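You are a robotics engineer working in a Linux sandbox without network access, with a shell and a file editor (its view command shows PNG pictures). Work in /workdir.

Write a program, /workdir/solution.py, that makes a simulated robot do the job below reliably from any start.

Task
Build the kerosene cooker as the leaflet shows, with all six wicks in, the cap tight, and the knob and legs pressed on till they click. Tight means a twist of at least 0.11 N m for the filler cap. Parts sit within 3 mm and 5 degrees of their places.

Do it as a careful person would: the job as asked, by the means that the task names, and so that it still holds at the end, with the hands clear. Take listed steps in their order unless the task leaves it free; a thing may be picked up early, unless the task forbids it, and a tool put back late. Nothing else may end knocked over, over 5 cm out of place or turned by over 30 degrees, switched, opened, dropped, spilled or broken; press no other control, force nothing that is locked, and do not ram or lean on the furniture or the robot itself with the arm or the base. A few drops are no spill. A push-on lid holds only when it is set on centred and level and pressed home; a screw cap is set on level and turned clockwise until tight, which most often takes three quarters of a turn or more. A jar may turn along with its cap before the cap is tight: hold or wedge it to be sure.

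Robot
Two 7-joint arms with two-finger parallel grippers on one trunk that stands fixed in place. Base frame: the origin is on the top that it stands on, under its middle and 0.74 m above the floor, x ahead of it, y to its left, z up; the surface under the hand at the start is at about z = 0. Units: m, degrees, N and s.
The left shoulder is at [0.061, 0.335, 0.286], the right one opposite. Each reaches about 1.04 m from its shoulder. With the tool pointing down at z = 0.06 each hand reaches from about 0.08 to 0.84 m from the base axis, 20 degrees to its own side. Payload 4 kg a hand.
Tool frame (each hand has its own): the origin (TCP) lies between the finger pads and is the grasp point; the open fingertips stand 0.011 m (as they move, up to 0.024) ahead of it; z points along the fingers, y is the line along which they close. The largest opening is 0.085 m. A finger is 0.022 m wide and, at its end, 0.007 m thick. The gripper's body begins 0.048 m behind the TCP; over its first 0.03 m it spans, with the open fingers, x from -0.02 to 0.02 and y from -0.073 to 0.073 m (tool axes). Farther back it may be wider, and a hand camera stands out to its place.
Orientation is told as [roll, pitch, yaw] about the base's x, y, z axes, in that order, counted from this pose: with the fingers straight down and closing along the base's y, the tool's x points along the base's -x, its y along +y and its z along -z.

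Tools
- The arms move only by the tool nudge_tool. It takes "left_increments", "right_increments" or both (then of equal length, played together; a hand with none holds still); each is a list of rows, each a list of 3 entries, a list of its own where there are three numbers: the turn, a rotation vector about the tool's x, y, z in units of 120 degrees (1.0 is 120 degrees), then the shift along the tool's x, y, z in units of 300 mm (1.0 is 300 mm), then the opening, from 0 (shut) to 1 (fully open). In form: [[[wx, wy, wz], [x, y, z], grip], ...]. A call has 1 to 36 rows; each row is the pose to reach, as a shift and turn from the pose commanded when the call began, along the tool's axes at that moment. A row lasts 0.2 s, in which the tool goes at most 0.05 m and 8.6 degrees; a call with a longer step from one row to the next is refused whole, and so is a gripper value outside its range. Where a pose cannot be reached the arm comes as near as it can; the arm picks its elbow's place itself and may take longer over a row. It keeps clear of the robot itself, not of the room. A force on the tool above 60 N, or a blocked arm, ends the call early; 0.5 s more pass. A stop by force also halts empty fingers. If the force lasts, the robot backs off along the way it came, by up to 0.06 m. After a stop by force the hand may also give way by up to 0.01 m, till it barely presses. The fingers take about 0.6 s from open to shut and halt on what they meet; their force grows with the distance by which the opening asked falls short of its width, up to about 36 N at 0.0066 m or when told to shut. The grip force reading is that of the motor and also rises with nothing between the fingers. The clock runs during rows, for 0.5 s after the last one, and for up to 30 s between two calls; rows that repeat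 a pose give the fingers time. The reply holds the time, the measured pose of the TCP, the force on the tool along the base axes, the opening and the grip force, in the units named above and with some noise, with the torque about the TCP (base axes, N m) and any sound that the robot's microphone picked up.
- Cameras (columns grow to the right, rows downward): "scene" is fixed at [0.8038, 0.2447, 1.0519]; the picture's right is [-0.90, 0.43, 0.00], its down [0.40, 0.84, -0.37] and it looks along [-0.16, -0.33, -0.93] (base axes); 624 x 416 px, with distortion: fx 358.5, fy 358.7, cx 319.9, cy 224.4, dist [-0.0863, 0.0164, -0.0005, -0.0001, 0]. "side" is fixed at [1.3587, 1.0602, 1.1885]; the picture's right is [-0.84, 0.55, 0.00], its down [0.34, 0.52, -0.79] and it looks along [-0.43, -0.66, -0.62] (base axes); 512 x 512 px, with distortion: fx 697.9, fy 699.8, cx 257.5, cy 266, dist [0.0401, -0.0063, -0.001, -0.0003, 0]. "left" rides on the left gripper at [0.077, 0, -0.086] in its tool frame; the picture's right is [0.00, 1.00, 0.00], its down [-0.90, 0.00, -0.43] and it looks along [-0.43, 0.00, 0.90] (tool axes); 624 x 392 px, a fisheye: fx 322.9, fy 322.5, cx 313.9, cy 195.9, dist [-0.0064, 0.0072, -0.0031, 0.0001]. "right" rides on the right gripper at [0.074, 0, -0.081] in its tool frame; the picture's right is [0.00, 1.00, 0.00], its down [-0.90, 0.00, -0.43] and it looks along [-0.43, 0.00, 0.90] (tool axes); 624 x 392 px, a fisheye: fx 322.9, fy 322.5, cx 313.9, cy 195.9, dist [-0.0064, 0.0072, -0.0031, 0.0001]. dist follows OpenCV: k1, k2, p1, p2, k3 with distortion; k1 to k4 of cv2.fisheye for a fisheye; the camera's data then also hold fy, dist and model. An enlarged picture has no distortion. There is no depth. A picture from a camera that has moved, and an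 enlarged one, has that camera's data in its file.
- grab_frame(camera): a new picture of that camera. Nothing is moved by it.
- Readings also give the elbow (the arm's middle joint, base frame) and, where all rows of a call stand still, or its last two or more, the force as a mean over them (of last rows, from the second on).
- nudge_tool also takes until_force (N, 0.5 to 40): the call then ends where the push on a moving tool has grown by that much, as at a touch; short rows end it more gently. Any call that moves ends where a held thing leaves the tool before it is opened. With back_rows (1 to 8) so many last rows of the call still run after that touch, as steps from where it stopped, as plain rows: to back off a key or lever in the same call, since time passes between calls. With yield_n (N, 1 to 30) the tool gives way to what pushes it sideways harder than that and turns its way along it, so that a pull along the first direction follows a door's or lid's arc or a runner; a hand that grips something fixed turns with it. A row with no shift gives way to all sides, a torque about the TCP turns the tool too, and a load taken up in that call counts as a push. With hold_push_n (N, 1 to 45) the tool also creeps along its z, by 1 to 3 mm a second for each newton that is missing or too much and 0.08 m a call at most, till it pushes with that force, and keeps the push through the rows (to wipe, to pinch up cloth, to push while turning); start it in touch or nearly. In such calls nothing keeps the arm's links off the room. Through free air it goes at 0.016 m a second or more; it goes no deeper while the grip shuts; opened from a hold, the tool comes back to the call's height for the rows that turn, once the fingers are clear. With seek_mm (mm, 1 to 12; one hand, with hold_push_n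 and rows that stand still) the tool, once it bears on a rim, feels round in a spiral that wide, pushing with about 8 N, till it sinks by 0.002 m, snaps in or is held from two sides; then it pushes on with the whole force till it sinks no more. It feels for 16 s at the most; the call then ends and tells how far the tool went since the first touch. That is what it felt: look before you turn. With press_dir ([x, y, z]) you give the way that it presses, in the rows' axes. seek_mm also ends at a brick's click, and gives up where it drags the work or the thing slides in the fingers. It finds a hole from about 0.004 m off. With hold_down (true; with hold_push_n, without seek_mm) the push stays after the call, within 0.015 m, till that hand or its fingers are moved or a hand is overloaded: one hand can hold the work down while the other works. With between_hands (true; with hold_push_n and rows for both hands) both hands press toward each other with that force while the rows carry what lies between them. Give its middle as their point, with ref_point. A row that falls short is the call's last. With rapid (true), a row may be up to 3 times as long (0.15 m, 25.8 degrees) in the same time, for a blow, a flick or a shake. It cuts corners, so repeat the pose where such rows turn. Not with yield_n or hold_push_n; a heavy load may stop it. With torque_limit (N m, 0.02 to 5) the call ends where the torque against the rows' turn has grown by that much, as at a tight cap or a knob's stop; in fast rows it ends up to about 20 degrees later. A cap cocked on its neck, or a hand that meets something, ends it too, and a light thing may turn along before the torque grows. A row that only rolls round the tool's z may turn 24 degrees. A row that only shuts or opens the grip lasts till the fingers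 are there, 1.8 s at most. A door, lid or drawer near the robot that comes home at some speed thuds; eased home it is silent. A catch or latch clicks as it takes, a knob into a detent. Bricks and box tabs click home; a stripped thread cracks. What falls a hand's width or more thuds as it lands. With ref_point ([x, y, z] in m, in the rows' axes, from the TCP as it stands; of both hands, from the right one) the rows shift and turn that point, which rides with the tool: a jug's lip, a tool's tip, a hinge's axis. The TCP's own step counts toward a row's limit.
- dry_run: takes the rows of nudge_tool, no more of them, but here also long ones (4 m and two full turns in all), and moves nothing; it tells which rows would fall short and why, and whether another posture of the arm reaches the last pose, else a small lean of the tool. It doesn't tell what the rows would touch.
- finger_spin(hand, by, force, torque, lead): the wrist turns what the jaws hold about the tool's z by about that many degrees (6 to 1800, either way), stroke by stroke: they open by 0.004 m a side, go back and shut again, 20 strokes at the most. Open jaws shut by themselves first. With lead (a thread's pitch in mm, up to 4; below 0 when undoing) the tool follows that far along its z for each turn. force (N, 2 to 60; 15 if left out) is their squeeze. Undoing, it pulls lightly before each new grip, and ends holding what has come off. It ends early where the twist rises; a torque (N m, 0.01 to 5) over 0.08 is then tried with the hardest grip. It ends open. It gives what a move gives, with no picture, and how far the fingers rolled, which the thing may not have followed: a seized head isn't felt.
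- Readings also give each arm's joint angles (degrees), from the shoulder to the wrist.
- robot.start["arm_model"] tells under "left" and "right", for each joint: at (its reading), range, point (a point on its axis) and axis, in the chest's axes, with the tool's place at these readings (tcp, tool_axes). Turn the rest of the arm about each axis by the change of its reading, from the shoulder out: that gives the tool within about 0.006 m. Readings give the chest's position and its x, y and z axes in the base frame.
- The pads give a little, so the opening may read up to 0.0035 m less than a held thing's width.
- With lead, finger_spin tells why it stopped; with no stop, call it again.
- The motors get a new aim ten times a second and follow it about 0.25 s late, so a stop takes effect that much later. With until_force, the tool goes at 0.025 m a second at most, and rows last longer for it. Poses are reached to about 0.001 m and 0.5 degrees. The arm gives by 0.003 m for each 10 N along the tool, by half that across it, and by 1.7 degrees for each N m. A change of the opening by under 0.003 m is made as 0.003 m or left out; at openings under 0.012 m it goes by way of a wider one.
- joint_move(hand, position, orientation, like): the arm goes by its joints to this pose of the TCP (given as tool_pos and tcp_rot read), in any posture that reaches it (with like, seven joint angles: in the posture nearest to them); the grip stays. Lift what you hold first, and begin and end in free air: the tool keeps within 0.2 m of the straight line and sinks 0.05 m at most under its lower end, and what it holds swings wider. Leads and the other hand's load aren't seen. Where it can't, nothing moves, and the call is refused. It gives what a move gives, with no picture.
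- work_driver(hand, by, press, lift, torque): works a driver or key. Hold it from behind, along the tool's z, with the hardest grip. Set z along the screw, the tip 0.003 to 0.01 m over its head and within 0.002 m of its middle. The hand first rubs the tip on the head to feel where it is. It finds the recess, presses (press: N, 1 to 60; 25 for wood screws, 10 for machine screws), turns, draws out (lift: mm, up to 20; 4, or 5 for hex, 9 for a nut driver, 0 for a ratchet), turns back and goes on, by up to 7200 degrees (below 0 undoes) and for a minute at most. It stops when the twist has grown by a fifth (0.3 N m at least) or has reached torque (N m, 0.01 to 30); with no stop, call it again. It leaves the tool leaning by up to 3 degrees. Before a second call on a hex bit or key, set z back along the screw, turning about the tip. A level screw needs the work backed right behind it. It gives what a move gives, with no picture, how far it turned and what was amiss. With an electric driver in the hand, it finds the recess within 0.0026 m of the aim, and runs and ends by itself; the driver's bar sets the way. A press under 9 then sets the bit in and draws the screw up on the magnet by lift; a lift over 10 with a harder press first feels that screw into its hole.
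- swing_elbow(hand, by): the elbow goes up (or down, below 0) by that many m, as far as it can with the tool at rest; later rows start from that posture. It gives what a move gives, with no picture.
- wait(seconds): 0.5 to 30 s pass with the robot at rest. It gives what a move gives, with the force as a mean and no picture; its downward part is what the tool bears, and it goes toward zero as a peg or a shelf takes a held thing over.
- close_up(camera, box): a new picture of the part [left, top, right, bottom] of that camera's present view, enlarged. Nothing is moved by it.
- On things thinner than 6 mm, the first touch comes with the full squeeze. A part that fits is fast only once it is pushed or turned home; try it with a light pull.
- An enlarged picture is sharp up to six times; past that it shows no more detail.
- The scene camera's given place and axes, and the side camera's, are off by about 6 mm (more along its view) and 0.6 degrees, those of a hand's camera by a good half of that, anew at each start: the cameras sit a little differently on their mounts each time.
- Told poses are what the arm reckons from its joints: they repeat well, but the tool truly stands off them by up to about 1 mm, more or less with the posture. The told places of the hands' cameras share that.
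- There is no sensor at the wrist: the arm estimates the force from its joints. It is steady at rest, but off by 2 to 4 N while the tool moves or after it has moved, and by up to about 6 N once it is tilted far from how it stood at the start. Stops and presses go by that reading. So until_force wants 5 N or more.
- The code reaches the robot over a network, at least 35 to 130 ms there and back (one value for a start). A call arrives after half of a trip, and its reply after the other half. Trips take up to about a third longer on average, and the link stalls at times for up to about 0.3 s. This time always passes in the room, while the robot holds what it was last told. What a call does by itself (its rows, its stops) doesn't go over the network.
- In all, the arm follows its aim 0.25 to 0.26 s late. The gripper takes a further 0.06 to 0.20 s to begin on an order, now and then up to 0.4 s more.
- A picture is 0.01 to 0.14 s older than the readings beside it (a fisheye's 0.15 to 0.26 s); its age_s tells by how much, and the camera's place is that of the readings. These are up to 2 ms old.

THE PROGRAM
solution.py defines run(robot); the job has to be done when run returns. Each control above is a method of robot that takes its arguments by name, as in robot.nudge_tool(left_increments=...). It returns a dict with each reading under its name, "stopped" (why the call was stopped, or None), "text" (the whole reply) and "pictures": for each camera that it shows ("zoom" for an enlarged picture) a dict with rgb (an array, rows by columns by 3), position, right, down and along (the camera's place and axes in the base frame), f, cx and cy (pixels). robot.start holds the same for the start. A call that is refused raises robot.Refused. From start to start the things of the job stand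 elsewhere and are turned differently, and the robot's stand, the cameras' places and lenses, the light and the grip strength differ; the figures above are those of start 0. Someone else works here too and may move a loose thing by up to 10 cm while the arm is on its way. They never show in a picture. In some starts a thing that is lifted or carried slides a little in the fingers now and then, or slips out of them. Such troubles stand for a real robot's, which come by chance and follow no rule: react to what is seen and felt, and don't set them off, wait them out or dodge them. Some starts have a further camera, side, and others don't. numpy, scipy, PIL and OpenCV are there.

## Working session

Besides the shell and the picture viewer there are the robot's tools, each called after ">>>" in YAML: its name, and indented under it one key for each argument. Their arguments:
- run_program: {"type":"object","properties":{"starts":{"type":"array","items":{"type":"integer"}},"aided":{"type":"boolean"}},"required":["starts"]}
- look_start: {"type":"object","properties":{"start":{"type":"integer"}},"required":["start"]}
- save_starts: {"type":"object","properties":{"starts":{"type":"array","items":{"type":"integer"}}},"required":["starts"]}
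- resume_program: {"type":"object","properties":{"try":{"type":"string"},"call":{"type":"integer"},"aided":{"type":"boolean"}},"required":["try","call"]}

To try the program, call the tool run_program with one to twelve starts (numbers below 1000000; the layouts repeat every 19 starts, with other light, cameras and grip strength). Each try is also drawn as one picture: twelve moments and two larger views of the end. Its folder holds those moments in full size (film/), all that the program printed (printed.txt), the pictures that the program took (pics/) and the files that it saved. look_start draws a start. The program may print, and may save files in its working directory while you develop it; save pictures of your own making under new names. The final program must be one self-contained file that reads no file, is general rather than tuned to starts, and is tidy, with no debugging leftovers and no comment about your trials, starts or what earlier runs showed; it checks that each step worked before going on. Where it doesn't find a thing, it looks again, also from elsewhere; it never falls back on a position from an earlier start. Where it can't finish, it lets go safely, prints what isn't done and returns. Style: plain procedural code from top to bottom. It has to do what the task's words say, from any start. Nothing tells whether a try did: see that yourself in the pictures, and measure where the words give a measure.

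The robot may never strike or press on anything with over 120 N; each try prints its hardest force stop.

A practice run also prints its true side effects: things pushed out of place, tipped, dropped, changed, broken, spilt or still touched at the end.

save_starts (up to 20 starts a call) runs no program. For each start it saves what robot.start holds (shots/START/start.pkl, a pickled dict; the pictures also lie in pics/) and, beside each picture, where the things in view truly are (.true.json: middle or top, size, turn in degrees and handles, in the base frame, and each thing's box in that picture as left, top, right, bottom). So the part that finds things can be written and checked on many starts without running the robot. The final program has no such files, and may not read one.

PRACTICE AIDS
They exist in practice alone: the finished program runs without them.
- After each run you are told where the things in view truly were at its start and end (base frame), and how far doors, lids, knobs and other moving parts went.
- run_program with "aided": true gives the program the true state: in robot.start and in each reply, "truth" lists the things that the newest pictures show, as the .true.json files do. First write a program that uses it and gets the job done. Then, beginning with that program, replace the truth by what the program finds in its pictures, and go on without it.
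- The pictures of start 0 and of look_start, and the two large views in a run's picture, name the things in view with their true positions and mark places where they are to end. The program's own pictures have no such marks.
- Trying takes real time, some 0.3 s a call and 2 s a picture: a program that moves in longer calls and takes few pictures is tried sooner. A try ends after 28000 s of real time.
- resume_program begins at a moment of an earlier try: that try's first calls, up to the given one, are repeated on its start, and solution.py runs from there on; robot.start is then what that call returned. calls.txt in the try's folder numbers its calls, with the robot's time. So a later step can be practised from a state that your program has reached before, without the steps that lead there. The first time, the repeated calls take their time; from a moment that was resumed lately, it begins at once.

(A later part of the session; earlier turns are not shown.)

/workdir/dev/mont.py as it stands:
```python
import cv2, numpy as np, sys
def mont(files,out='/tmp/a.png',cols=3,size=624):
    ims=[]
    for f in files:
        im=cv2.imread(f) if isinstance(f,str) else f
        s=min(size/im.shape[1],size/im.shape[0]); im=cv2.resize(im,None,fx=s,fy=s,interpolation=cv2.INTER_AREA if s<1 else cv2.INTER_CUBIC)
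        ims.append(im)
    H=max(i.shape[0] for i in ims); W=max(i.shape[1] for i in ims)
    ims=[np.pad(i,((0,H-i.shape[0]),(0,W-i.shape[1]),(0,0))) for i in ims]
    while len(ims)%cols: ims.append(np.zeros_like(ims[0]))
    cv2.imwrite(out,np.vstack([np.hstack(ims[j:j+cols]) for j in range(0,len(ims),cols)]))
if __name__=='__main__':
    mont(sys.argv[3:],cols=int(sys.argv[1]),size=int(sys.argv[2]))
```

View /tmp/a.png

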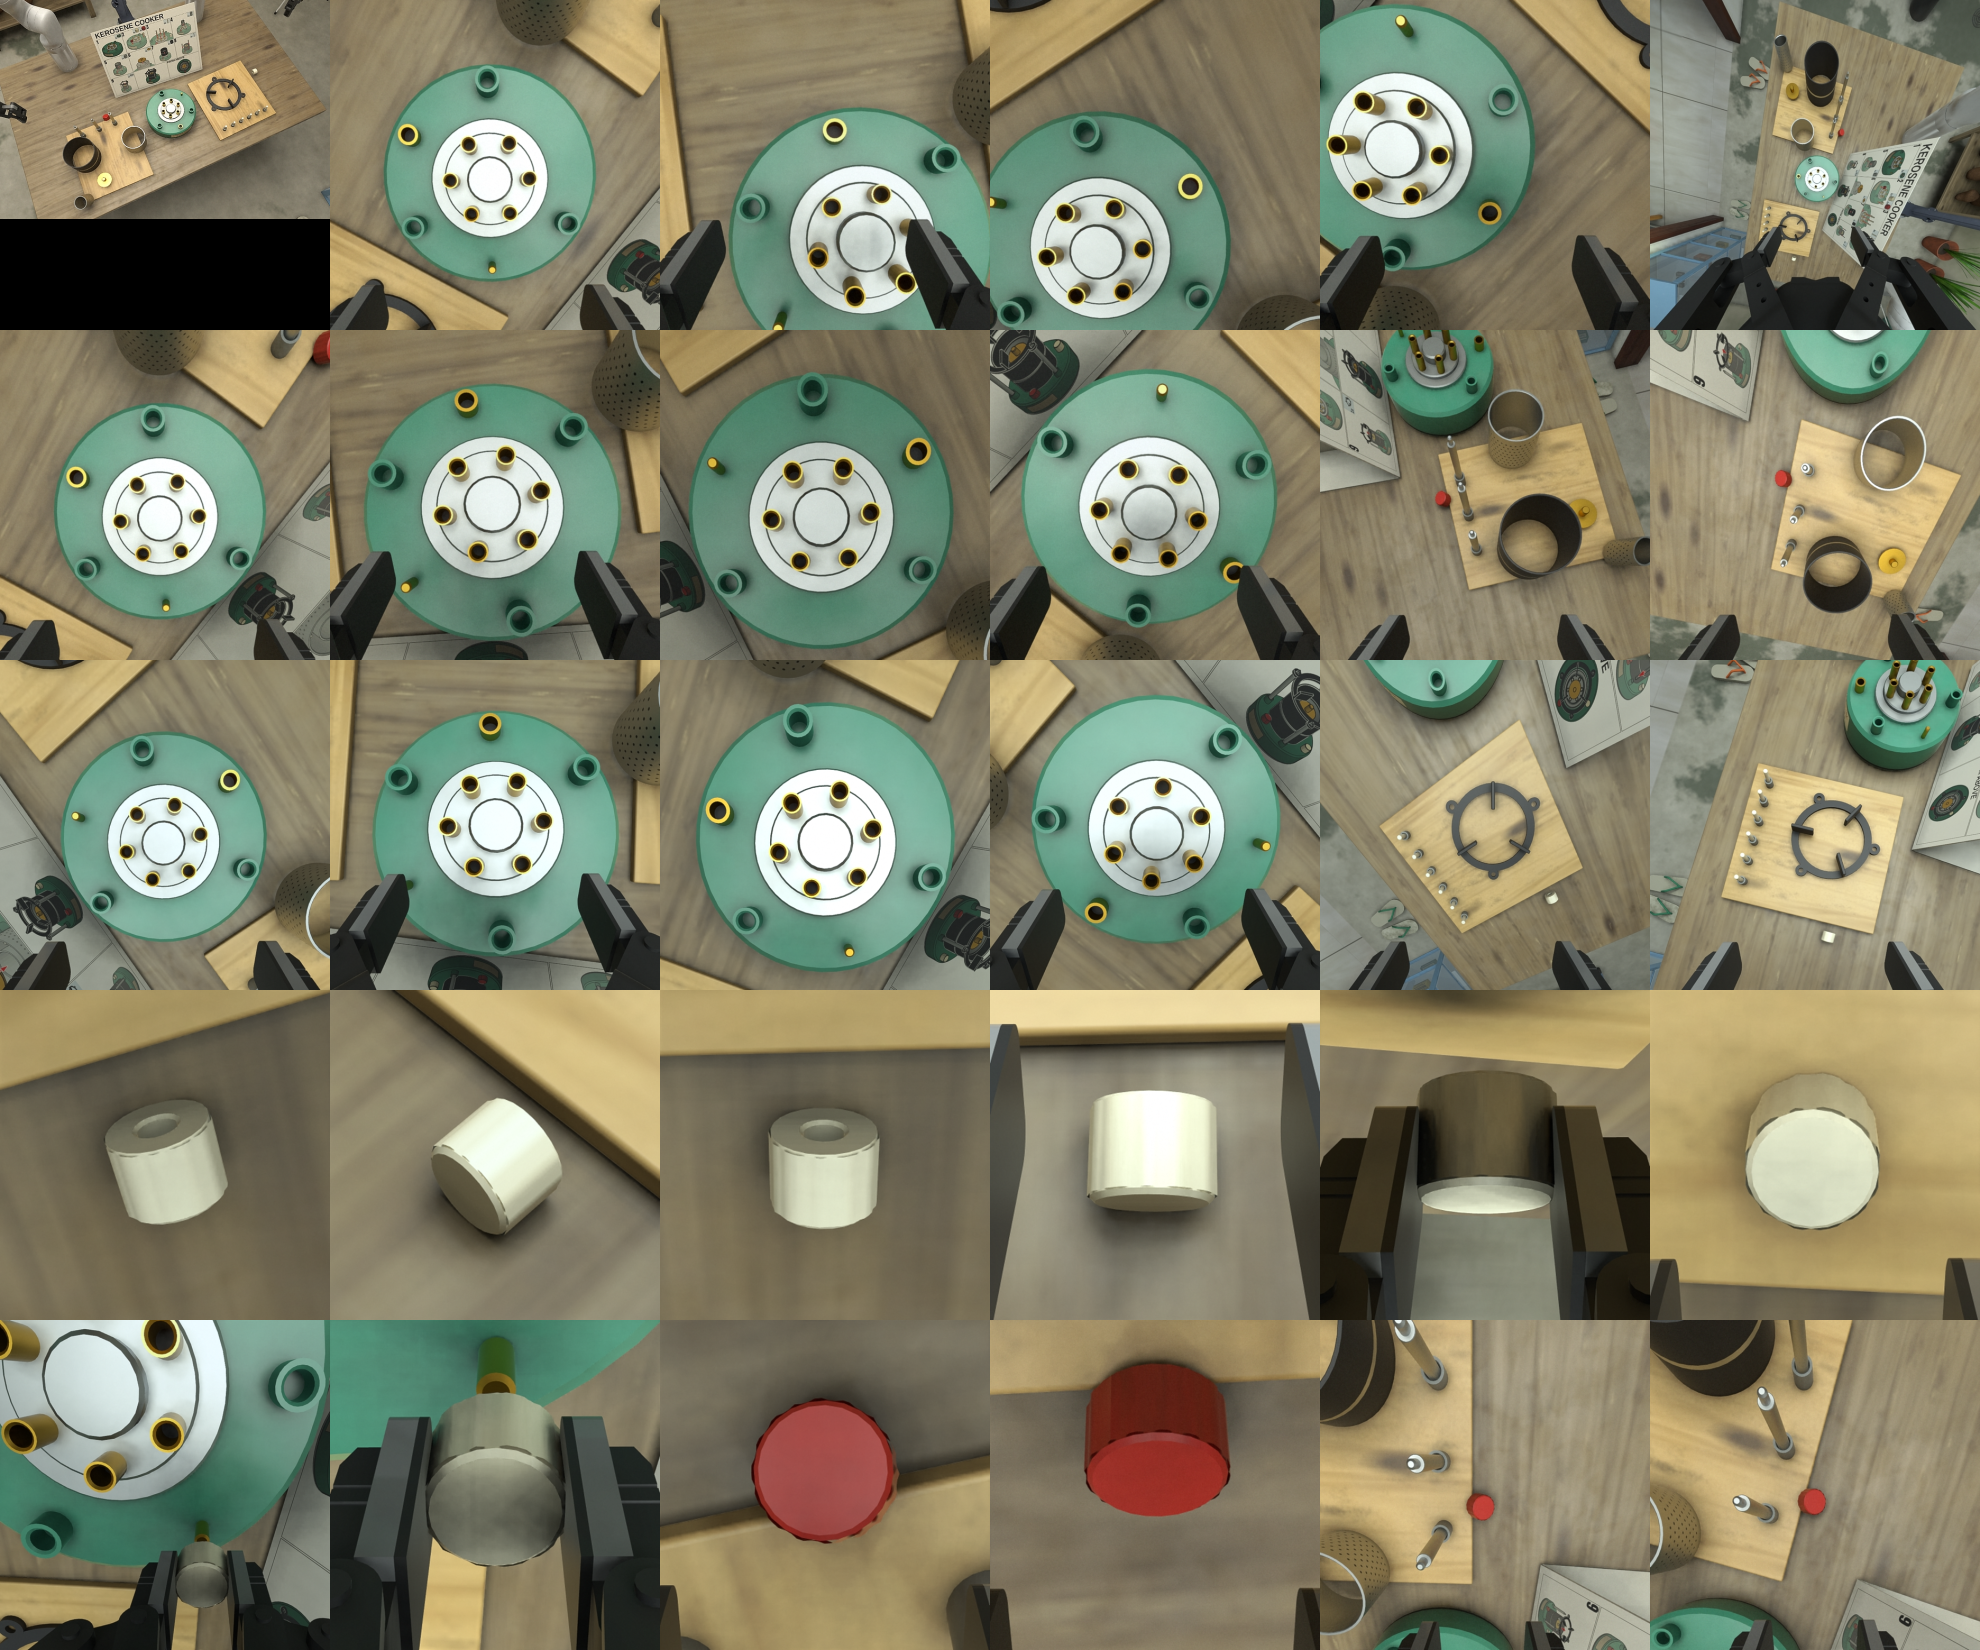

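```bash
cd /workdir; cat runs/031_start78/pics/114_zoom.json; echo; cat runs/031_start78/pics/000_right.json; echo; head -20 runs/031_start78/calls.txt; ls runs/031_start78; cat dev/why.py; sed -n 1,200p dev/src/30_vision.py
```

```text
{"position": [0.3922, -0.3142, 0.3251], "right": [-1.0, -0.0016, -0.0011], "down": [-0.002, 0.9013, 0.4331], "along": [0.0004, 0.4331, -0.9013], "f": 519.0, "cx": 322.6, "cy": 507.0, "age_s": 0.151}
{"position": [0.3873, -0.2838, 0.4495], "right": [0.0032, 1.0, -0.0007], "down": [0.9025, -0.0025, 0.4309], "along": [0.4309, -0.002, -0.9025], "f": 322.9, "cx": 313.9, "cy": 195.9, "fy": 322.5, "dist": [-0.0064, 0.0072, -0.0031, 0.0001], "model": "fisheye", "age_s": 0.152}
1 5.8 s nudge_tool
2 8.0 s nudge_tool
3 13.6 s nudge_tool
4 16.0 s nudge_tool
5 16.0 s close_up
6 22.5 s nudge_tool
7 22.6 s close_up
8 27.7 s nudge_tool
9 27.8 s close_up
10 32.0 s nudge_tool
11 32.1 s close_up
12 34.5 s swing_elbow
13 37.9 s nudge_tool
14 38.0 s close_up
15 44.3 s nudge_tool
16 48.6 s nudge_tool
17 48.7 s close_up
18 55.4 s nudge_tool
19 59.8 s nudge_tool
20 59.9 s close_up
calls.txt
film
film.png
pics
printed.txt
solution.py
import build,sys,time,pickle,collections; M=build.load(); globals().update(M.__dict__)
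M.note=lambda *a: None
def load(run,call):
    st=pickle.load(open('/workdir/shots/%d/start.pkl'%(int(run.split('start')[1])%19),'rb'))
    restore(SimpleNamespace(start=st),run,call); del S.robot
def reasons(hand,tools,width,cloud,above):
    c=collections.Counter()
    for T in tools:
        if abs(T[2,1])>=.2 or T[2,2]>=-.45: continue
        j=posture(hand,T)
        if j is None or posture(hand,shifted(T,UP*above)) is None: c['reach']+=1; continue
        gap,floor=hand_clearance(T,width,cloud)
        if floor<.8*MM: c['floor%.0f'%(floor/MM)]+=1
        elif gap<1.2*MM: c['gap']+=1
        elif arm_clearance(hand,j,cloud)<.015: c['arm']+=1
        elif lift_needed(T,hand_boxes(width),cloud[cloud[:,2]>T[2,3]-.01],.7*MM)>0: c['over']+=1
        else: c['OK']+=1
    return dict(c)
def why(name):
    kind,T=S.things[name]; cloud=obstacles([name]); job=[j for j in STEPS if j.name==name][0]
    print(name,fmt(T),'tank',fmt(S.things['tank'][1]))
    ends=[T,end_for_end(kind,T)] if kind=='wick' else [T]
    starts=[level_sideways(kind,e)@s for e in ends for s in spins_of(kind)]
    for g in GRIPS[kind]:
        out=[]
        for h in HANDS:
            p=reasons(h,[s@g.tool for s in starts],min(g.thickness+.007,OPEN),cloud,HOVER)
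            if p: out.append('%s pick %s place %s'%(h[0],p,reasons(h,[seat_of(job)@s@g.tool for s in spins_of(kind)],g.release,cloud,hover_height(job))))
        if out: print('  lean',g.lean,g.mounts,' | '.join(out))
if sys.argv[0].endswith('why.py'):
    import re
    for a in sys.argv[1:]:
        run,name=a.split(':'); name=name.replace('_',' ')
        call=[int(l[1:].split()[0]) for l in open('/workdir/runs/'+run+'/notes.txt') if 'FAILED '+name in l][0]
        load(run,call); why(name)

# ---------------------------------------------------------------- reading pictures

def camera_pose(picture):
    u, _, v = np.linalg.svd(np.c_[picture["right"], picture["down"], picture["along"]])
    return pose(picture["position"], u @ v)


def make_view(camera, picture, tool=None, width=None):
    rgb = picture["rgb"].astype(np.float32)
    told = camera_pose(picture) if tool is None else tool @ S.mount[camera]
    return SimpleNamespace(camera=camera, told=told, f=picture["f"], rgb=rgb, maps={},
                           centre=np.array([picture["cx"], picture["cy"]]), tool=tool, width=width)


def eye_pose(view):
    return view.told @ S.mount_error[view.camera]


def project(view, points):
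    local = apply(inverse(eye_pose(view)), points)
    return local[..., :2] / np.maximum(local[..., 2:], 1e-3) * view.f + view.centre


def pixel_size(view, point):
    return max(apply(inverse(eye_pose(view)), point)[2], 0.02) / view.f


def sample(image, pixels):
    pixels = np.asarray(pixels, np.float32)
    return cv2.remap(image, pixels[..., 0], pixels[..., 1], cv2.INTER_LINEAR, borderMode=cv2.BORDER_CONSTANT)


def gradients(view, blur):
    """Colour gradients along columns and rows, as a share of the brightness nearby."""
    blur = 2 ** (round(2 * np.log2(max(blur, 1))) / 2)
    if blur not in view.maps:
        smooth = cv2.GaussianBlur(view.rgb, (0, 0), blur)
        size = int(12 * blur) | 1
        level = cv2.blur(cv2.blur(smooth, (size, size)), (size, size)) + 20
        view.maps[blur] = [cv2.Sobel(smooth, -1, dx, 1 - dx) * (blur / 8) / level for dx in (1, 0)]
    return view.maps[blur]


def edge_field(view, blur):
    """Per pixel: how surely an edge runs there, times (cos, sin) of twice its normal's angle."""
    key = ("edges", round(2 * np.log2(max(blur, 1))))
    if key not in view.maps:
        gx, gy = gradients(view, blur / 1.4)
        xx, yy, xy = (gx * gx).sum(axis=2), (gy * gy).sum(axis=2), (gx * gy).sum(axis=2)
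        field = np.dstack([xx - yy, 2 * xy]) / (xx + yy + 0.07 ** 2)[..., None]
        view.maps[key] = cv2.GaussianBlur(field, (0, 0), max(blur / 2, 0.5))
    return view.maps[key]


def colour_field(view, colour):
    """Per pixel: how well it shows a colour, from 0 to 1, judged against all but the green tank."""
    if colour not in view.maps:
        log = np.log(cv2.GaussianBlur(view.rgb, (0, 0), 1) + 10)
        some = log[::4, ::4].reshape(-1, 3)
        greenness = some[:, 1] - some[:, 0]
        r, g, b = np.moveaxis(log - np.median(some[greenness <= max(0.2, np.quantile(greenness, 0.1))], axis=0), 2, 0)
        amount = {"red": (r - 2 * g + b - 0.15) / 0.3, "green": (g - r - 0.15) / 0.25,
                  "white": np.minimum((b - 0.1) / 0.3, (b - r + 0.02) / 0.12), "bright": (r - 0.02) / 0.15,
                  "dark": (-r - 0.25) / 0.35}[colour]
        view.maps[colour] = np.clip(amount, 0, 1)
    return view.maps[colour]


def as_seen(kind, T, views):
    """The shape and the pictures to go by. A polished leg that lies mirrors the wood in its flanks;
    only its top shows, as a thinner rod that is bluer than its surroundings."""
    if kind != "leg" or abs(T[2, 2]) > 0.28:
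        return kind, views
    for view in views:
        if "blueness" not in view.maps:
            blueness = 150 * (view.rgb[..., [2] * 3] + 10) / (view.rgb[..., :1] + 10)
            view.maps["blueness"] = SimpleNamespace(**{**vars(view), "rgb": blueness, "maps": {}})
    return "lying leg", [view.maps["blueness"] for view in views]


def in_sight(view, points, others=()):
    """Which points lie in the picture and are hidden neither by the fingers nor by other things."""
    eye = eye_pose(view)[:3, 3]
    pixels = project(view, points)
    free = ((pixels > 3) & (pixels < np.array(view.rgb.shape[1::-1]) - 4)).all(axis=1)
    if view.tool is not None:
        to_tool = inverse(view.tool)
        free &= ~behind_boxes(apply(to_tool, points), apply(to_tool, eye), finger_screen(view.width))
    for kind, T in others:
        to_thing = inverse(T)
        free &= ~behind_solids(apply(to_thing, points), apply(to_thing, eye), SHAPES[kind].solids, 0.1 * MM)
    return free


def edge_normals(view, T, points, tangents):
    pixels = project(view, apply(T, points))
    along = unit(project(view, apply(T, points + 0.2 * MM * tangents)) - pixels)
    return pixels, np.c_[-along[:, 1], along[:, 0]]


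def scan(kind, views, stance, spots, step):
    """Scores, about 0 to 1, for a thing in a pose that is shifted by each of the spots in turn."""
    kind, views = as_seen(kind, stance, views)
    form, scores = SHAPES[kind], np.zeros(len(spots))
    tiles = (spots - spots.min(axis=0)) // max(0.1, 40 * step) @ (1, 100, 10000)
    for tile in np.unique(tiles):
        chosen = tiles == tile
        centre = spots[chosen].mean(axis=0)
        T, offsets = shifted(stance, centre), spots[chosen] - centre
        for view in views:
            eye = eye_pose(view)
            points, tangents = outline(kind, T, eye[:3, 3], max(form.radius, form.height / 2) / 5)
            if len(points) < 4:
                continue
            nx, ny = edge_normals(view, T, points, tangents)[1].T
            wanted = np.c_[nx * nx - ny * ny, 2 * nx * ny].astype(np.float32).ravel()
            field = edge_field(view, step / 2 / pixel_size(view, centre))
            score = look_up(view, field, apply(T, points), offsets).reshape(len(offsets), -1) @ wanted / len(points)
            if form.colour:
                shade = look_up(view, colour_field(view, form.colour), apply(T, form.face), offsets).mean(axis=1)
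                score = score * (0.5 + 0.5 * shade) + 0.15 * shade
            scores[chosen] += score / len(views)
    return scores


def look_up(view, image, points, offsets):
    """An image's values at each point (columns) shifted by each offset (rows)."""
    eye = eye_pose(view)
    x, y, z = (apply(inverse(eye), points).T.astype(np.float32)[:, None]
               + (offsets @ eye[:3, :3]).T.astype(np.float32)[:, :, None])
    scale, (cx, cy) = np.float32(view.f) / np.maximum(z, 1e-3), view.centre.astype(np.float32)
    return cv2.remap(image, x * scale + cx, y * scale + cy, cv2.INTER_LINEAR)


def best_matches(kind, views, stances, spots, step, count=1, apart=0.0):
    """The best-scoring (score, pose) pairs; with apart, no two of them nearer than that. The spots
    are the same for all the stances, or a list with an array for each."""
    found, best = [], []
    for stance, places in zip(stances, spots if isinstance(spots, list) else [spots] * len(stances)):
        scores = scan(kind, views, stance, places, step)
        for _ in range(count):
            k = scores.argmax()
            found.append((scores[k], stance, places[k]))
            scores[np.linalg.norm(places - places[k], axis=1) < max(apart, 3 * step)] = -1
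    for score, stance, place in sorted(found, key=lambda match: -match[0]):
        if len(best) < count and all(np.linalg.norm(place - other) >= apart for _, _, other in best):
            best.append((score, stance, place))
    return [(score, shifted(stance, place)) for score, stance, place in best]


def match_edges(kind, T, view, scale, others):
    """Pairs each visible outline point with the nearest clear edge across it."""
    form = SHAPES[kind]
    points, tangents = outline(kind, T, eye_pose(view)[:3, 3], max(form.radius, form.height / 2) / 16, 20)
    free = in_sight(view, apply(T, points), others)
    points, tangents = points[free], tangents[free]
    if len(points) < 6:
        return None
    pixels, normals = edge_normals(view, T, points, tangents)
    blur = max(scale / pixel_size(view, middle_of(kind, T)), 1)
    reach = np.linspace(-5, 5, 21) * blur
    line = pixels[:, None] + normals[:, None] * reach[:, None]
    gx, gy = (sample(g, line) for g in gradients(view, blur))
    nx, ny = normals.T[:, :, None, None]
    across, along = np.linalg.norm(gx * nx + gy * ny, axis=2), np.linalg.norm(gx * ny - gy * nx, axis=2)
    before, here, after = across[:, :-2], across[:, 1:-1], across[:, 2:]
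    sure = (here >= before) * (here > after) * (here > 1.8 * along[:, 1:-1]) * here ** 2 / (here ** 2 + 0.035 ** 2)
    row, best = np.arange(len(points)), (sure * np.exp(-(reach[1:-1] / blur) ** 2 / 18)).argmax(axis=1)
    before, here, after = before[row, best], here[row, best], after[row, best]
    offset = reach[best + 1] + blur / 4 * np.clip((after - before) / (2 * here - before - after + 1e-9), -1, 1)
    return SimpleNamespace(view=view, points=points, normals=normals, edges=pixels + normals * offset[:, None],
                           offset=offset, sure=sure[row, best], blur=blur)


def fit(kind, start, views, spread, frame=None, others=(), coarse=0.8 * MM):
    """Moves a thing's outline onto the pictures' edges. spread tells how far the start pose may be
    off, in mm along and degrees about the axes of frame. Of several views each may be a little out
    of place itself. Returns the pose and the share of its outline that lies on an edge."""
    kind, views = as_seen(kind, start, views)
    frame = pose(middle_of(kind, start), start[:3, :3]) if frame is None else frame
    in_frame = inverse(frame) @ start
    spread = np.array(spread) * np.repeat([MM, np.radians(1)], 3)
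    plays = [eye_pose(view)[:3, :2] * MM * (len(views) > 1) for view in views]

    def moved(x):
        T = frame @ pose(x[:3] * spread[:3]) @ turn_by(x[3:6] * spread[3:]) @ in_frame
        return T, [shifted(T, play @ shift) for play, shift in zip(plays, x[6:].reshape(-1, 2))]

    def match_all(x, scale):
        return [match_edges(kind, T, view, scale, others) for T, view in zip(moved(x)[1], views)]

    def misses(x, matches):
        return np.concatenate([((project(m.view, apply(T, m.points)) - m.edges) * m.normals).sum(axis=1)
                               for T, m in zip(moved(x)[1], matches) if m])

    finest = max(min(pixel_size(view, middle_of(kind, start)) for view in views), SHAPES[kind].grain - 0.3 * MM)
    scales = [coarse / 2 ** k for k in range(6) if coarse / 2 ** k > 1.3 * finest] + [finest]
    x = np.zeros(6 + 2 * len(views))
    ones = np.eye(len(x))
```

```bash
cd /workdir; ls runs/031_start80/pics/*_zoom.png | xargs -n1 basename | tr '\n' ' '; python3 dev/mont.py 6 330 $(ls runs/031_start80/pics/*_zoom.png | sed -n '6,7p') $(ls runs/031_start80/pics/*_zoom.png | tail -22) $(ls runs/031_start78/pics/*_zoom.png | sed -n '31,42p')
```

```text
007_zoom.png 010_zoom.png 013_zoom.png 015_zoom.png 019_zoom.png 022_zoom.png 024_zoom.png 029_zoom.png 031_zoom.png 034_zoom.png 036_zoom.png 039_zoom.png 041_zoom.png 044_zoom.png 051_zoom.png 052_zoom.png 071_zoom.png 073_zoom.png 076_zoom.png 083_zoom.png 091_zoom.png 098_zoom.png 099_zoom.png 111_zoom.png 117_zoom.png 118_zoom.png 124_zoom.png 126_zoom.png 133_zoom.png 134_zoom.png 139_zoom.png 142_zoom.png 148_zoom.png 149_zoom.png 155_zoom.png 157_zoom.png 163_zoom.png 164_zoom.png 171_zoom.png 173_zoom.png 180_zoom.png 181_zoom.png 186_zoom.png 188_zoom.png 195_zoom.png 196_zoom.png 201_zoom.png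 206_zoom.png 208_zoom.png 211_zoom.png 213_zoom.png 215_zoom.png 217_zoom.png 219_zoom.png 221_zoom.png 224_zoom.png 226_zoom.png 228_zoom.png 230_zoom.png 232_zoom.png 234_zoom.png 238_zoom.png 240_zoom.png 244_zoom.png 246_zoom.png 248_zoom.png 250_zoom.png 253_zoom.png 256_zoom.png 258_zoom.png 260_zoom.png 262_zoom.png 264_zoom.png 269_zoom.png 271_zoom.png 274_zoom.png 276_zoom.png 278_zoom.png 280_zoom.png 282_zoom.png 284_zoom.png 286_zoom.png 288_zoom.png 291_zoom.png 293_zoom.png 296_zoom.png 298_zoom.png 
```

View /tmp/a.png

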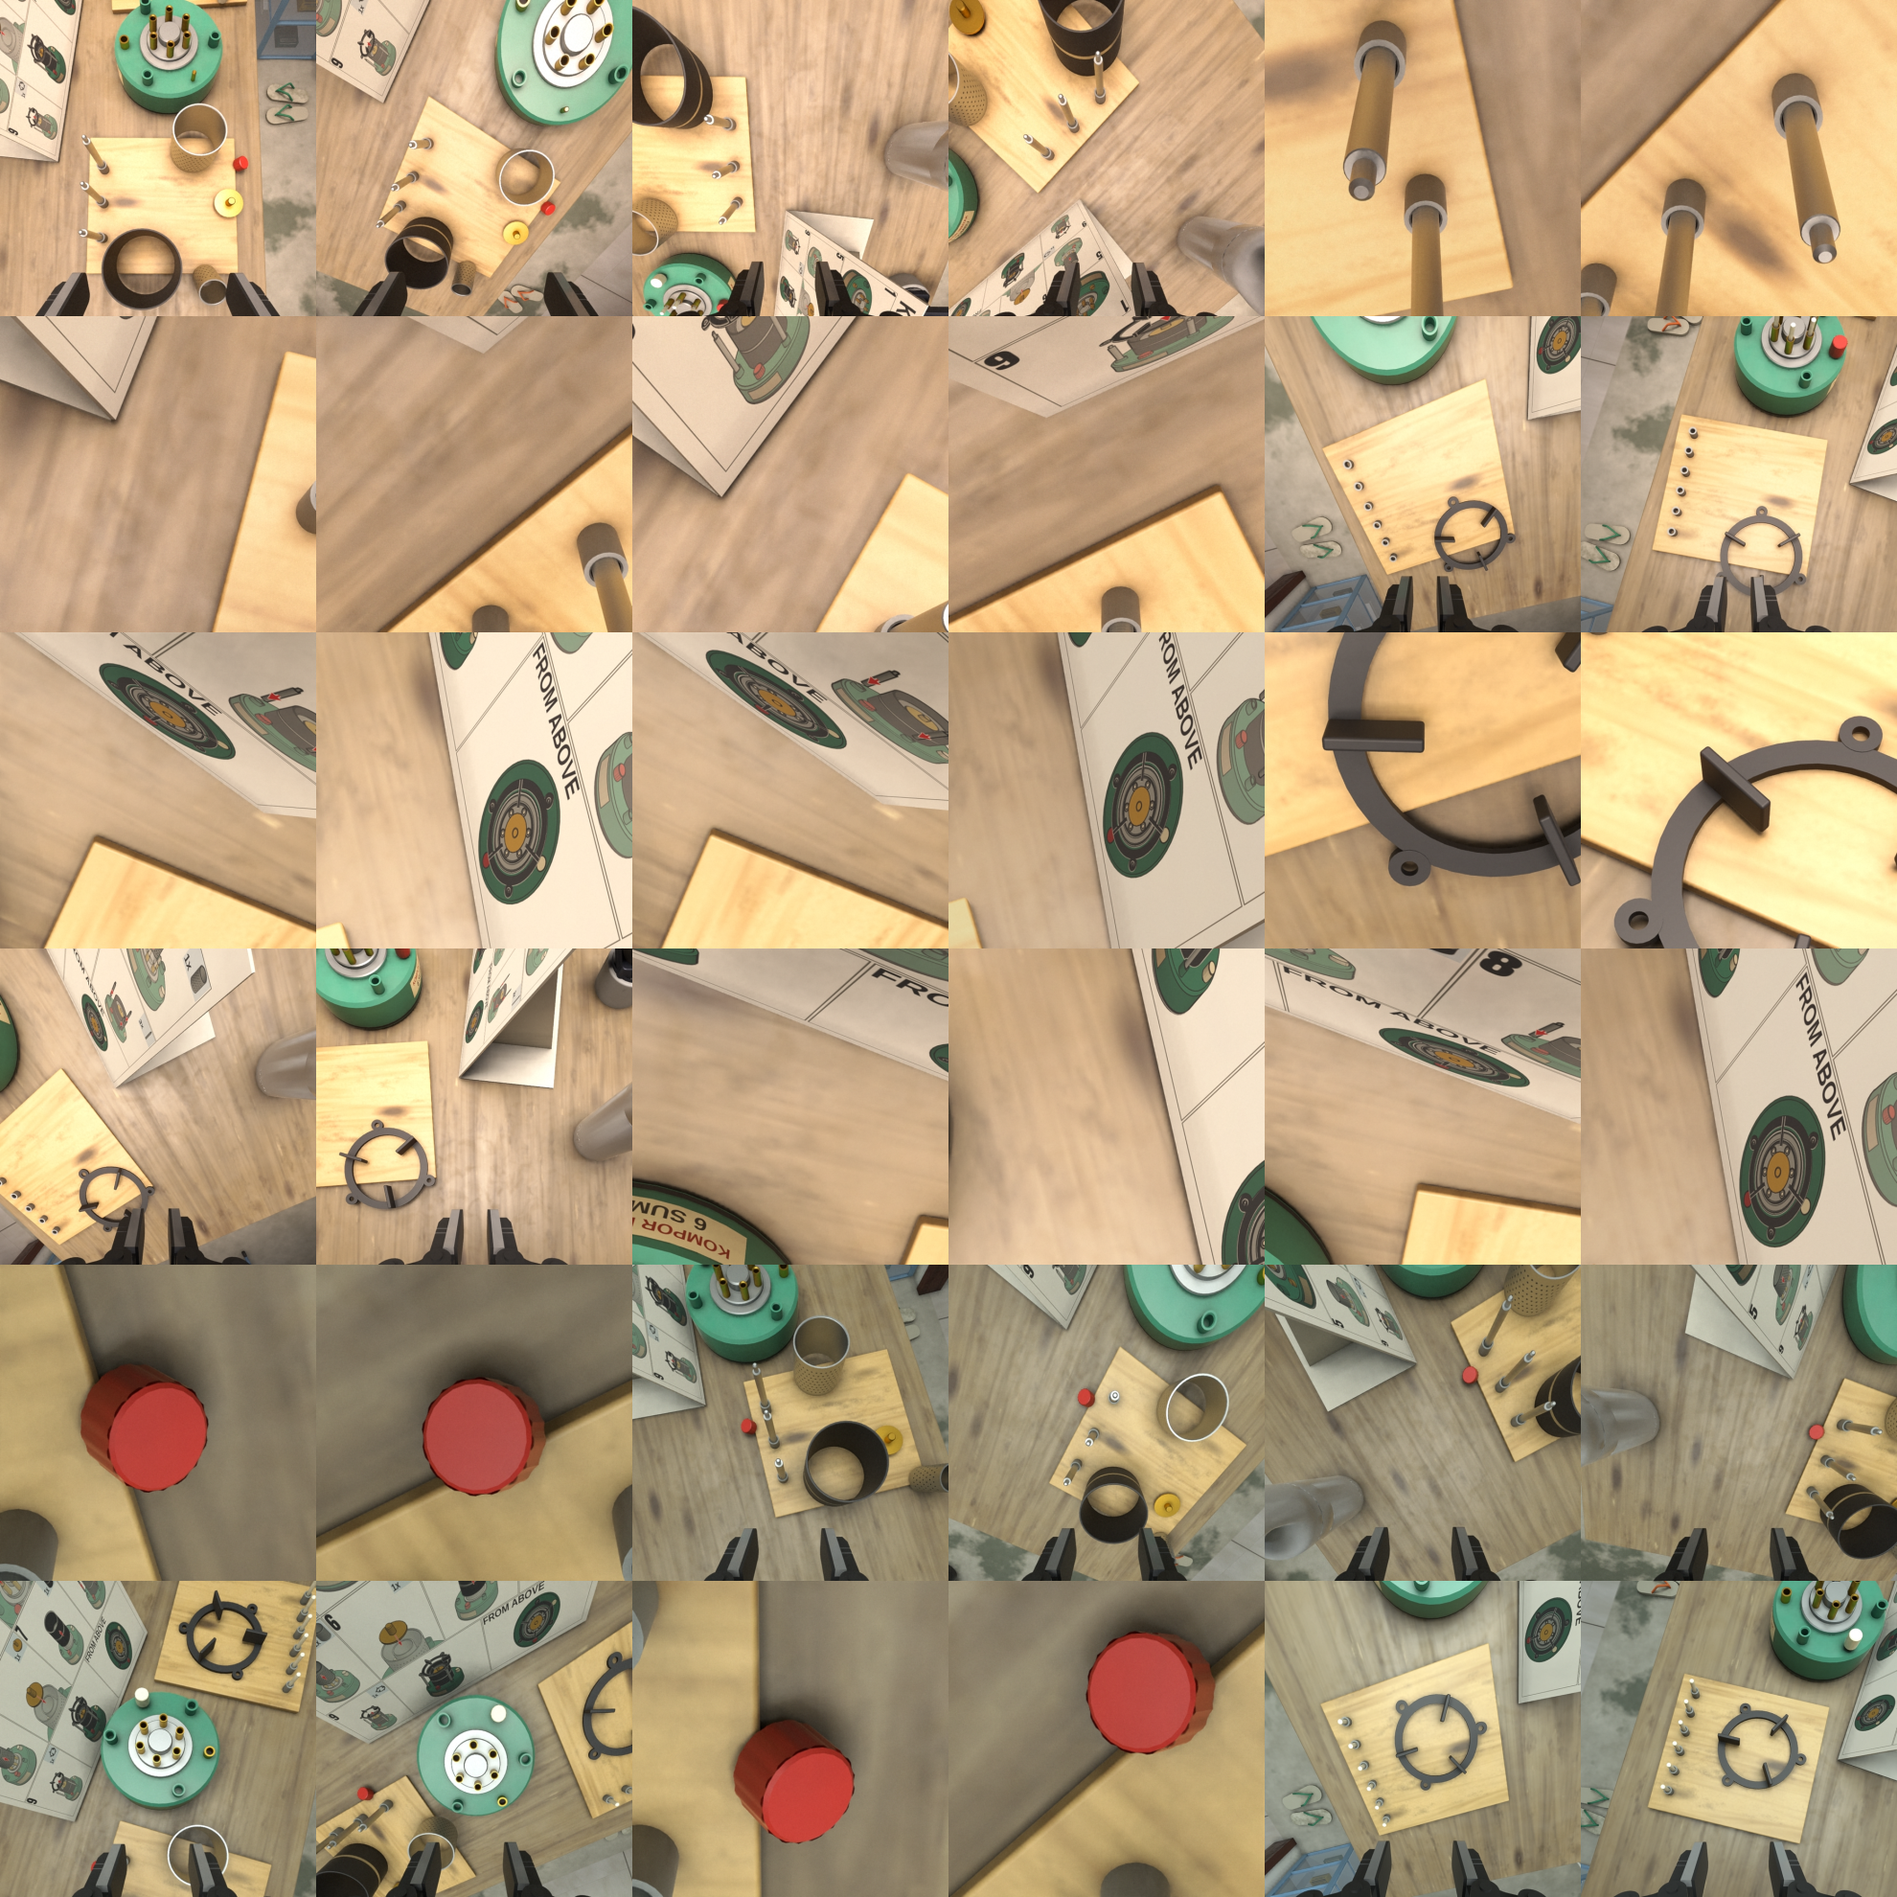

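>>> save_starts:
  starts: [78,80]

```text
shots/78: start.pkl, pics/000_scene.true.json, pics/000_right.true.json, pics/000_left.true.json, pics/000_side.true.json
shots/80: start.pkl, pics/000_scene.true.json, pics/000_right.true.json, pics/000_left.true.json, pics/000_side.true.json
```

```bash
cd /workdir; sed -n 200,240p dev/src/30_vision.py; sed -n 1,140p dev/src/20_shapes.py
```

```text
    ones = np.eye(len(x))
    for scale in np.repeat(scales, 3):
        matches = match_all(x, scale)
        if not any(matches):
            return start, 0.0
        blur = np.concatenate([np.full(len(m.sure), m.blur) for m in matches if m])
        worth = np.concatenate([m.sure * min(1, 60 / len(m.sure)) / (0.7 * m.blur) ** 2 for m in matches if m])
        miss = misses(x, matches)
        slope = np.stack([(misses(x + 1e-3 * e, matches) - miss) / 1e-3 for e in ones], axis=1)
        change = np.zeros(len(x))
        for width in (4, 2.5, 1.6, 1.6):
            weight = worth / (1 + ((miss + slope @ change) / (width * blur)) ** 2) ** 2
            change = -np.linalg.solve(slope.T * weight @ slope + ones, slope.T * weight @ miss + x)
        x += change
    hits = [m.sure * np.exp(-(m.offset / (1.6 * m.blur)) ** 2) for m in match_all(x, SHAPES[kind].grain) if m]
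    return moved(x)[0], float(sum(map(np.sum, hits)) / max(sum(map(len, hits)), 20))

# ---------------------------------------------------------------- the things' shapes, in mm

def shape(radius, height, circles=(), walls=(), solids=(), lines=(), colour=None, face=(), grain=0.15, raised=0):
    """circles: (r, z, x, y) edges; walls: (r, z0, z1, x, y) cylinders whose sides show;
    solids: (r_in, r_out, z0, z1, x, y) tubes that hide and obstruct; lines: straight edges;
    face: points that should show the named colour; grain: how far ribs make the edges stray;
    raised: how much higher up than the thing itself its outline shows."""
    def table(rows, width):
        return np.array([list(row) + [0] * (width - len(row)) for row in rows], float).reshape(-1, width) * MM
    return SimpleNamespace(radius=radius * MM, height=height * MM, circles=table(circles, 4),
                           walls=table(walls, 5), solids=table(solids, 6), lines=table(lines, 6),
                           colour=colour, face=table(face, 3), grain=grain * MM, raised=raised * MM)


def around(radius, z, count):
    return [(*polar(radius, 360 * k / count), z) for k in range(count)]


def polygon(corners):
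    return [(*a, *b) for a, b in zip(corners, corners[1:] + corners[:1])]


def tube_shape(outer, inner, height, colour=None, face=()):
    return shape(outer, height, [(outer, height), (inner + 0.5, height), (outer, 0), (inner + 0.5, 0)],
                 [(outer, 0, height)], [(inner, outer, 0, height)], colour=colour, face=face)


TUBES = [polar(34, 30 + 60 * k) for k in range(6)]
SOCKETS = [polar(85, 60 + 120 * k) for k in range(3)]
NECK = polar(85, 0)
SPINDLE = polar(85, 120)
FINS = (0, 120, 240)
TANK_LEVELS = ((103, 55), (56, 61.5), (42.7, 67.5), (20.7, 79.5))

SHAPES = {
    "tank": shape(
        105, 87,
        [(100, 55), (105, 50), (54.6, 61), (41, 67), (18.5, 79), (9.1, 65, *NECK), (6.3, 65, *NECK),
         (2.8, 73.2, *SPINDLE)]
        + [(r, z, *at) for at in TUBES for r, z in ((6.8, 87), (4.6, 85.6))]
        + [(r, 71.1, *at) for at in SOCKETS for r in (10.5, 8)],
        [(4, 56, 71.5, *SPINDLE), (9.1, 56, 65, *NECK)],
        [(0, 105, 0, 50), (0, 100, 50, 55), (0, 56, 55, 60), (0, 42.7, 60, 66), (0, 20.7, 66, 77.5),
         (0, 9.1, 55, 65, *NECK), (0, 4, 55, 72, *SPINDLE)]
        + [(5.7, 6.8, 66, 87, *at) for at in TUBES] + [(6.5, 10.5, 55, 71, *at) for at in SOCKETS],
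        colour="green", face=around(68, 55, 12)),
    "board": shape(205, 9, lines=polygon([(150, 140, 9), (-150, 140, 9), (-150, -140, 9), (150, -140, 9)]),
                   colour="bright", face=[(x, y, 9) for x in (-135, 0, 135) for y in (-125, 0, 125)]),
    "leaflet": shape(270, 253, lines=polygon([(0, 215, 0), (0, -215, 0), (-160, -215, 253), (-160, 215, 253)]),
                     colour="white", face=[(-160 * k, y, 253 * k) for k in (0.04, 0.35, 0.65, 0.9)
                                           for y in (-205, -100, 0, 100, 205)]),
    "cap": shape(13.1, 17, [(12, 17.1), (13, 16.1), (13.1, 0), (9.6, 0)], [(13.1, 0, 16)],
                 [(9.6, 13.1, 0, 16), (0, 13.1, 14, 16)], colour="red", face=around(6, 12, 3) + around(6, 5, 3),
                 grain=0.28),
    "knob": shape(11.5, 18, [(10.5, 18.1), (11.5, 17), (11.6, 0), (5.1, 0)], [(11.5, 0, 17)],
                  [(0, 11.4, 0, 17)], colour="white", face=around(4, 11, 5), grain=0.28),
    "wick": shape(4, 40, [(2.93, 40), (3.92, 38.9), (3.92, 1.1), (2.93, 0)], [(3.92, 1, 39)], [(0, 3.9, 1, 39)],
                  colour="white", face=[(0, 0, z) for z in (20, 27, 33, 37, 39)]),
    "wick ends": shape(4, 40, [(2.93, 40), (3.92, 38.9), (3.92, 1.1)], solids=[(0, 3.9, 1, 39)]),
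    "small sleeve": tube_shape(24.45, 21.5, 65),
    "wide sleeve": tube_shape(46.55, 43.6, 75),
    "spreader": shape(29, 26, [(6, 26.1), (7.45, 24.6), (28.5, 10.1), (28.9, 7.3), (20.2, 1.9), (18.3, 0)],
                      [(7.45, 11, 24.5)],
                      [(0, 18.3, 0, 2), (0, 20.2, 2, 7), (0, 29, 7, 9.7), (0, 7.4, 10, 24.5), (0, 6, 24.5, 26)]),
    "shield": tube_shape(60.2, 57.4, 100, colour="dark", face=around(59, 80, 8)),
    "leg": shape(6, 121, [(1.9, 121), (5.75, 108), (5.9, 0.6)], [(6, 1, 108), (3.3, 109, 118.5)],
                 [(0, 6, 0.8, 108), (0, 3.3, 108, 119)]),
    "lying leg": shape(6, 121, [(1.5, 119.5), (4.4, 1.5)], [(4.4, 2, 107), (2.3, 109, 119)], [(0, 4.3, 2, 107)],
                       colour="bright", face=[(0, 0, z) for z in range(3, 119, 9)], grain=0.8, raised=2),
    "ring": shape(
        96, 27, [(77.9, 4), (64, 4), (63.9, 0)] + [(r, 4, *at) for at in SOCKETS for r in (11, 4.4)],
        solids=[(64.1, 77.5, 0, 4.6)] + [(4.8, 10.8, 0, 4.6, *at) for at in SOCKETS]
        + [(0, 3, 4, 27, *polar(r, fin)) for fin in FINS for r in range(39, 76, 5)],
        lines=[(*apply(turn_z(fin), (37, y, 26.8)), *apply(turn_z(fin), (76, y, 26.8)))
               for fin in FINS for y in (-2.7, 2.7)],
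        colour="dark", face=around(70, 4, 12)),
    "ring band": shape(78, 27, [(77.9, 4), (64, 4), (63.9, 0)], solids=[(64.1, 77.5, 0, 4.6)],
                       colour="dark", face=around(70, 4, 12)),
    "cap bore": shape(9.6, 17, [(9.6, 0)]),
    "knob bore": shape(5.1, 18, [(5.1, 0)], grain=0.28),
    "wick holder": shape(7.5, 16, [(7.5, 16), (5.2, 16), (7.5, 0)], [(7.5, 0, 16)], [(5.2, 7.5, 0, 16)]),
    "leg holder": shape(10, 25, [(10, 25), (7.4, 25), (10, 0)], [(10, 0, 25)], [(7.4, 10, 0, 25)]),
}
ROWS = {"wick": 40 * (np.arange(6) - 2.5), "leg": 70 * (np.arange(3) - 1.0)}
SHAPES["wick row"] = shape(
    45, 40, [(r, z, 0, y) for y in ROWS["wick"] for r, z in ((3.8, 40), (7.5, 16))],
    [(r, z0, z1, 0, y) for y in ROWS["wick"] for r, z0, z1 in ((4, 16, 40), (7.5, 0, 16))],
    [(0, 7.5, 0, 16, 0, y) for y in ROWS["wick"]])
SHAPES["leg row"] = shape(
    45, 40, [(r, z, 0, y) for y in ROWS["leg"] for r, z in ((6, 108), (10, 25))],
    [(r, z0, z1, 0, y) for y in ROWS["leg"] for r, z0, z1 in ((6, 25, 108), (10, 0, 25))],
    [(0, 10, 0, 25, 0, y) for y in ROWS["leg"]])


def middle_of(kind, T):
    return apply(T, (0, 0, SHAPES[kind].height / 2))


def end_for_end(kind, T):
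    return T @ pose(UP * SHAPES[kind].height) @ turn_y(180)


def size_of(kind):
    return np.hypot(SHAPES[kind].radius, SHAPES[kind].height / 2)


def finger_tip(width):
    """How far the fingertips stand ahead of the tool's origin at this opening."""
    return np.sqrt(0.05715 ** 2 - (width / 2 - 0.0049) ** 2) - 0.0328


def with_mirror_images(boxes):
    return np.array(boxes + [(x0, -y1, z0, x1, -y0, z1) for x0, y0, z0, x1, y1, z1 in boxes])


def hand_boxes(width):
    """The gripper as boxes (low corner, high corner) in the tool frame."""
    half, tip = width / 2 / MM, finger_tip(width) / MM
    finger = [(-11, half, tip - 38, 11, half + 7.5, tip),
              (-8, half + 7, tip - 40, 8, half + 13.5, tip - 6),
              (-16, half - 1, tip - 56, 16, half + 32, tip - 38)]
    body = [(-23, -min(half + 49, 77), tip - 72, 23, min(half + 49, 77), tip - 54),
            (-23, -77, -100, 23, 77, tip - 72),
            (-56, -17, -123, -28, 17, -82),
            (30, -17, -125, 100, 17, -77),
            (-41, -41, -200, 41, 41, -97),
            (30, -51, -166, 80, 51, -137),
            (-49, -49, -355, 49, 49, -200)]
    return np.vstack([with_mirror_images(finger), body]).reshape(-1, 2, 3) * MM


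def finger_screen(width):
    """The boxes, in the tool frame, that hide things from the hand's own camera."""
    half, tip = width / 2 / MM, finger_tip(width) / MM
    finger = [(-11.3, half, tip - 38, 11.3, half + 7.5, tip), (-8, half + 7, tip - 40, 8, half + 13.5, tip - 6),
              (-15, half + 1, tip - 50, 15, half + 17, tip - 38), (-8, half + 15, -70, 8, half + 32, tip - 44),
              (-20, min(half, 25), -70, 20, half + 17, tip - 50), (-8, half + 30, -70, 8, half + 49, tip - 54),
              (-20, 0, -100, 20, 70, -54)]
    return with_mirror_images(finger).reshape(-1, 2, 3) * MM
```

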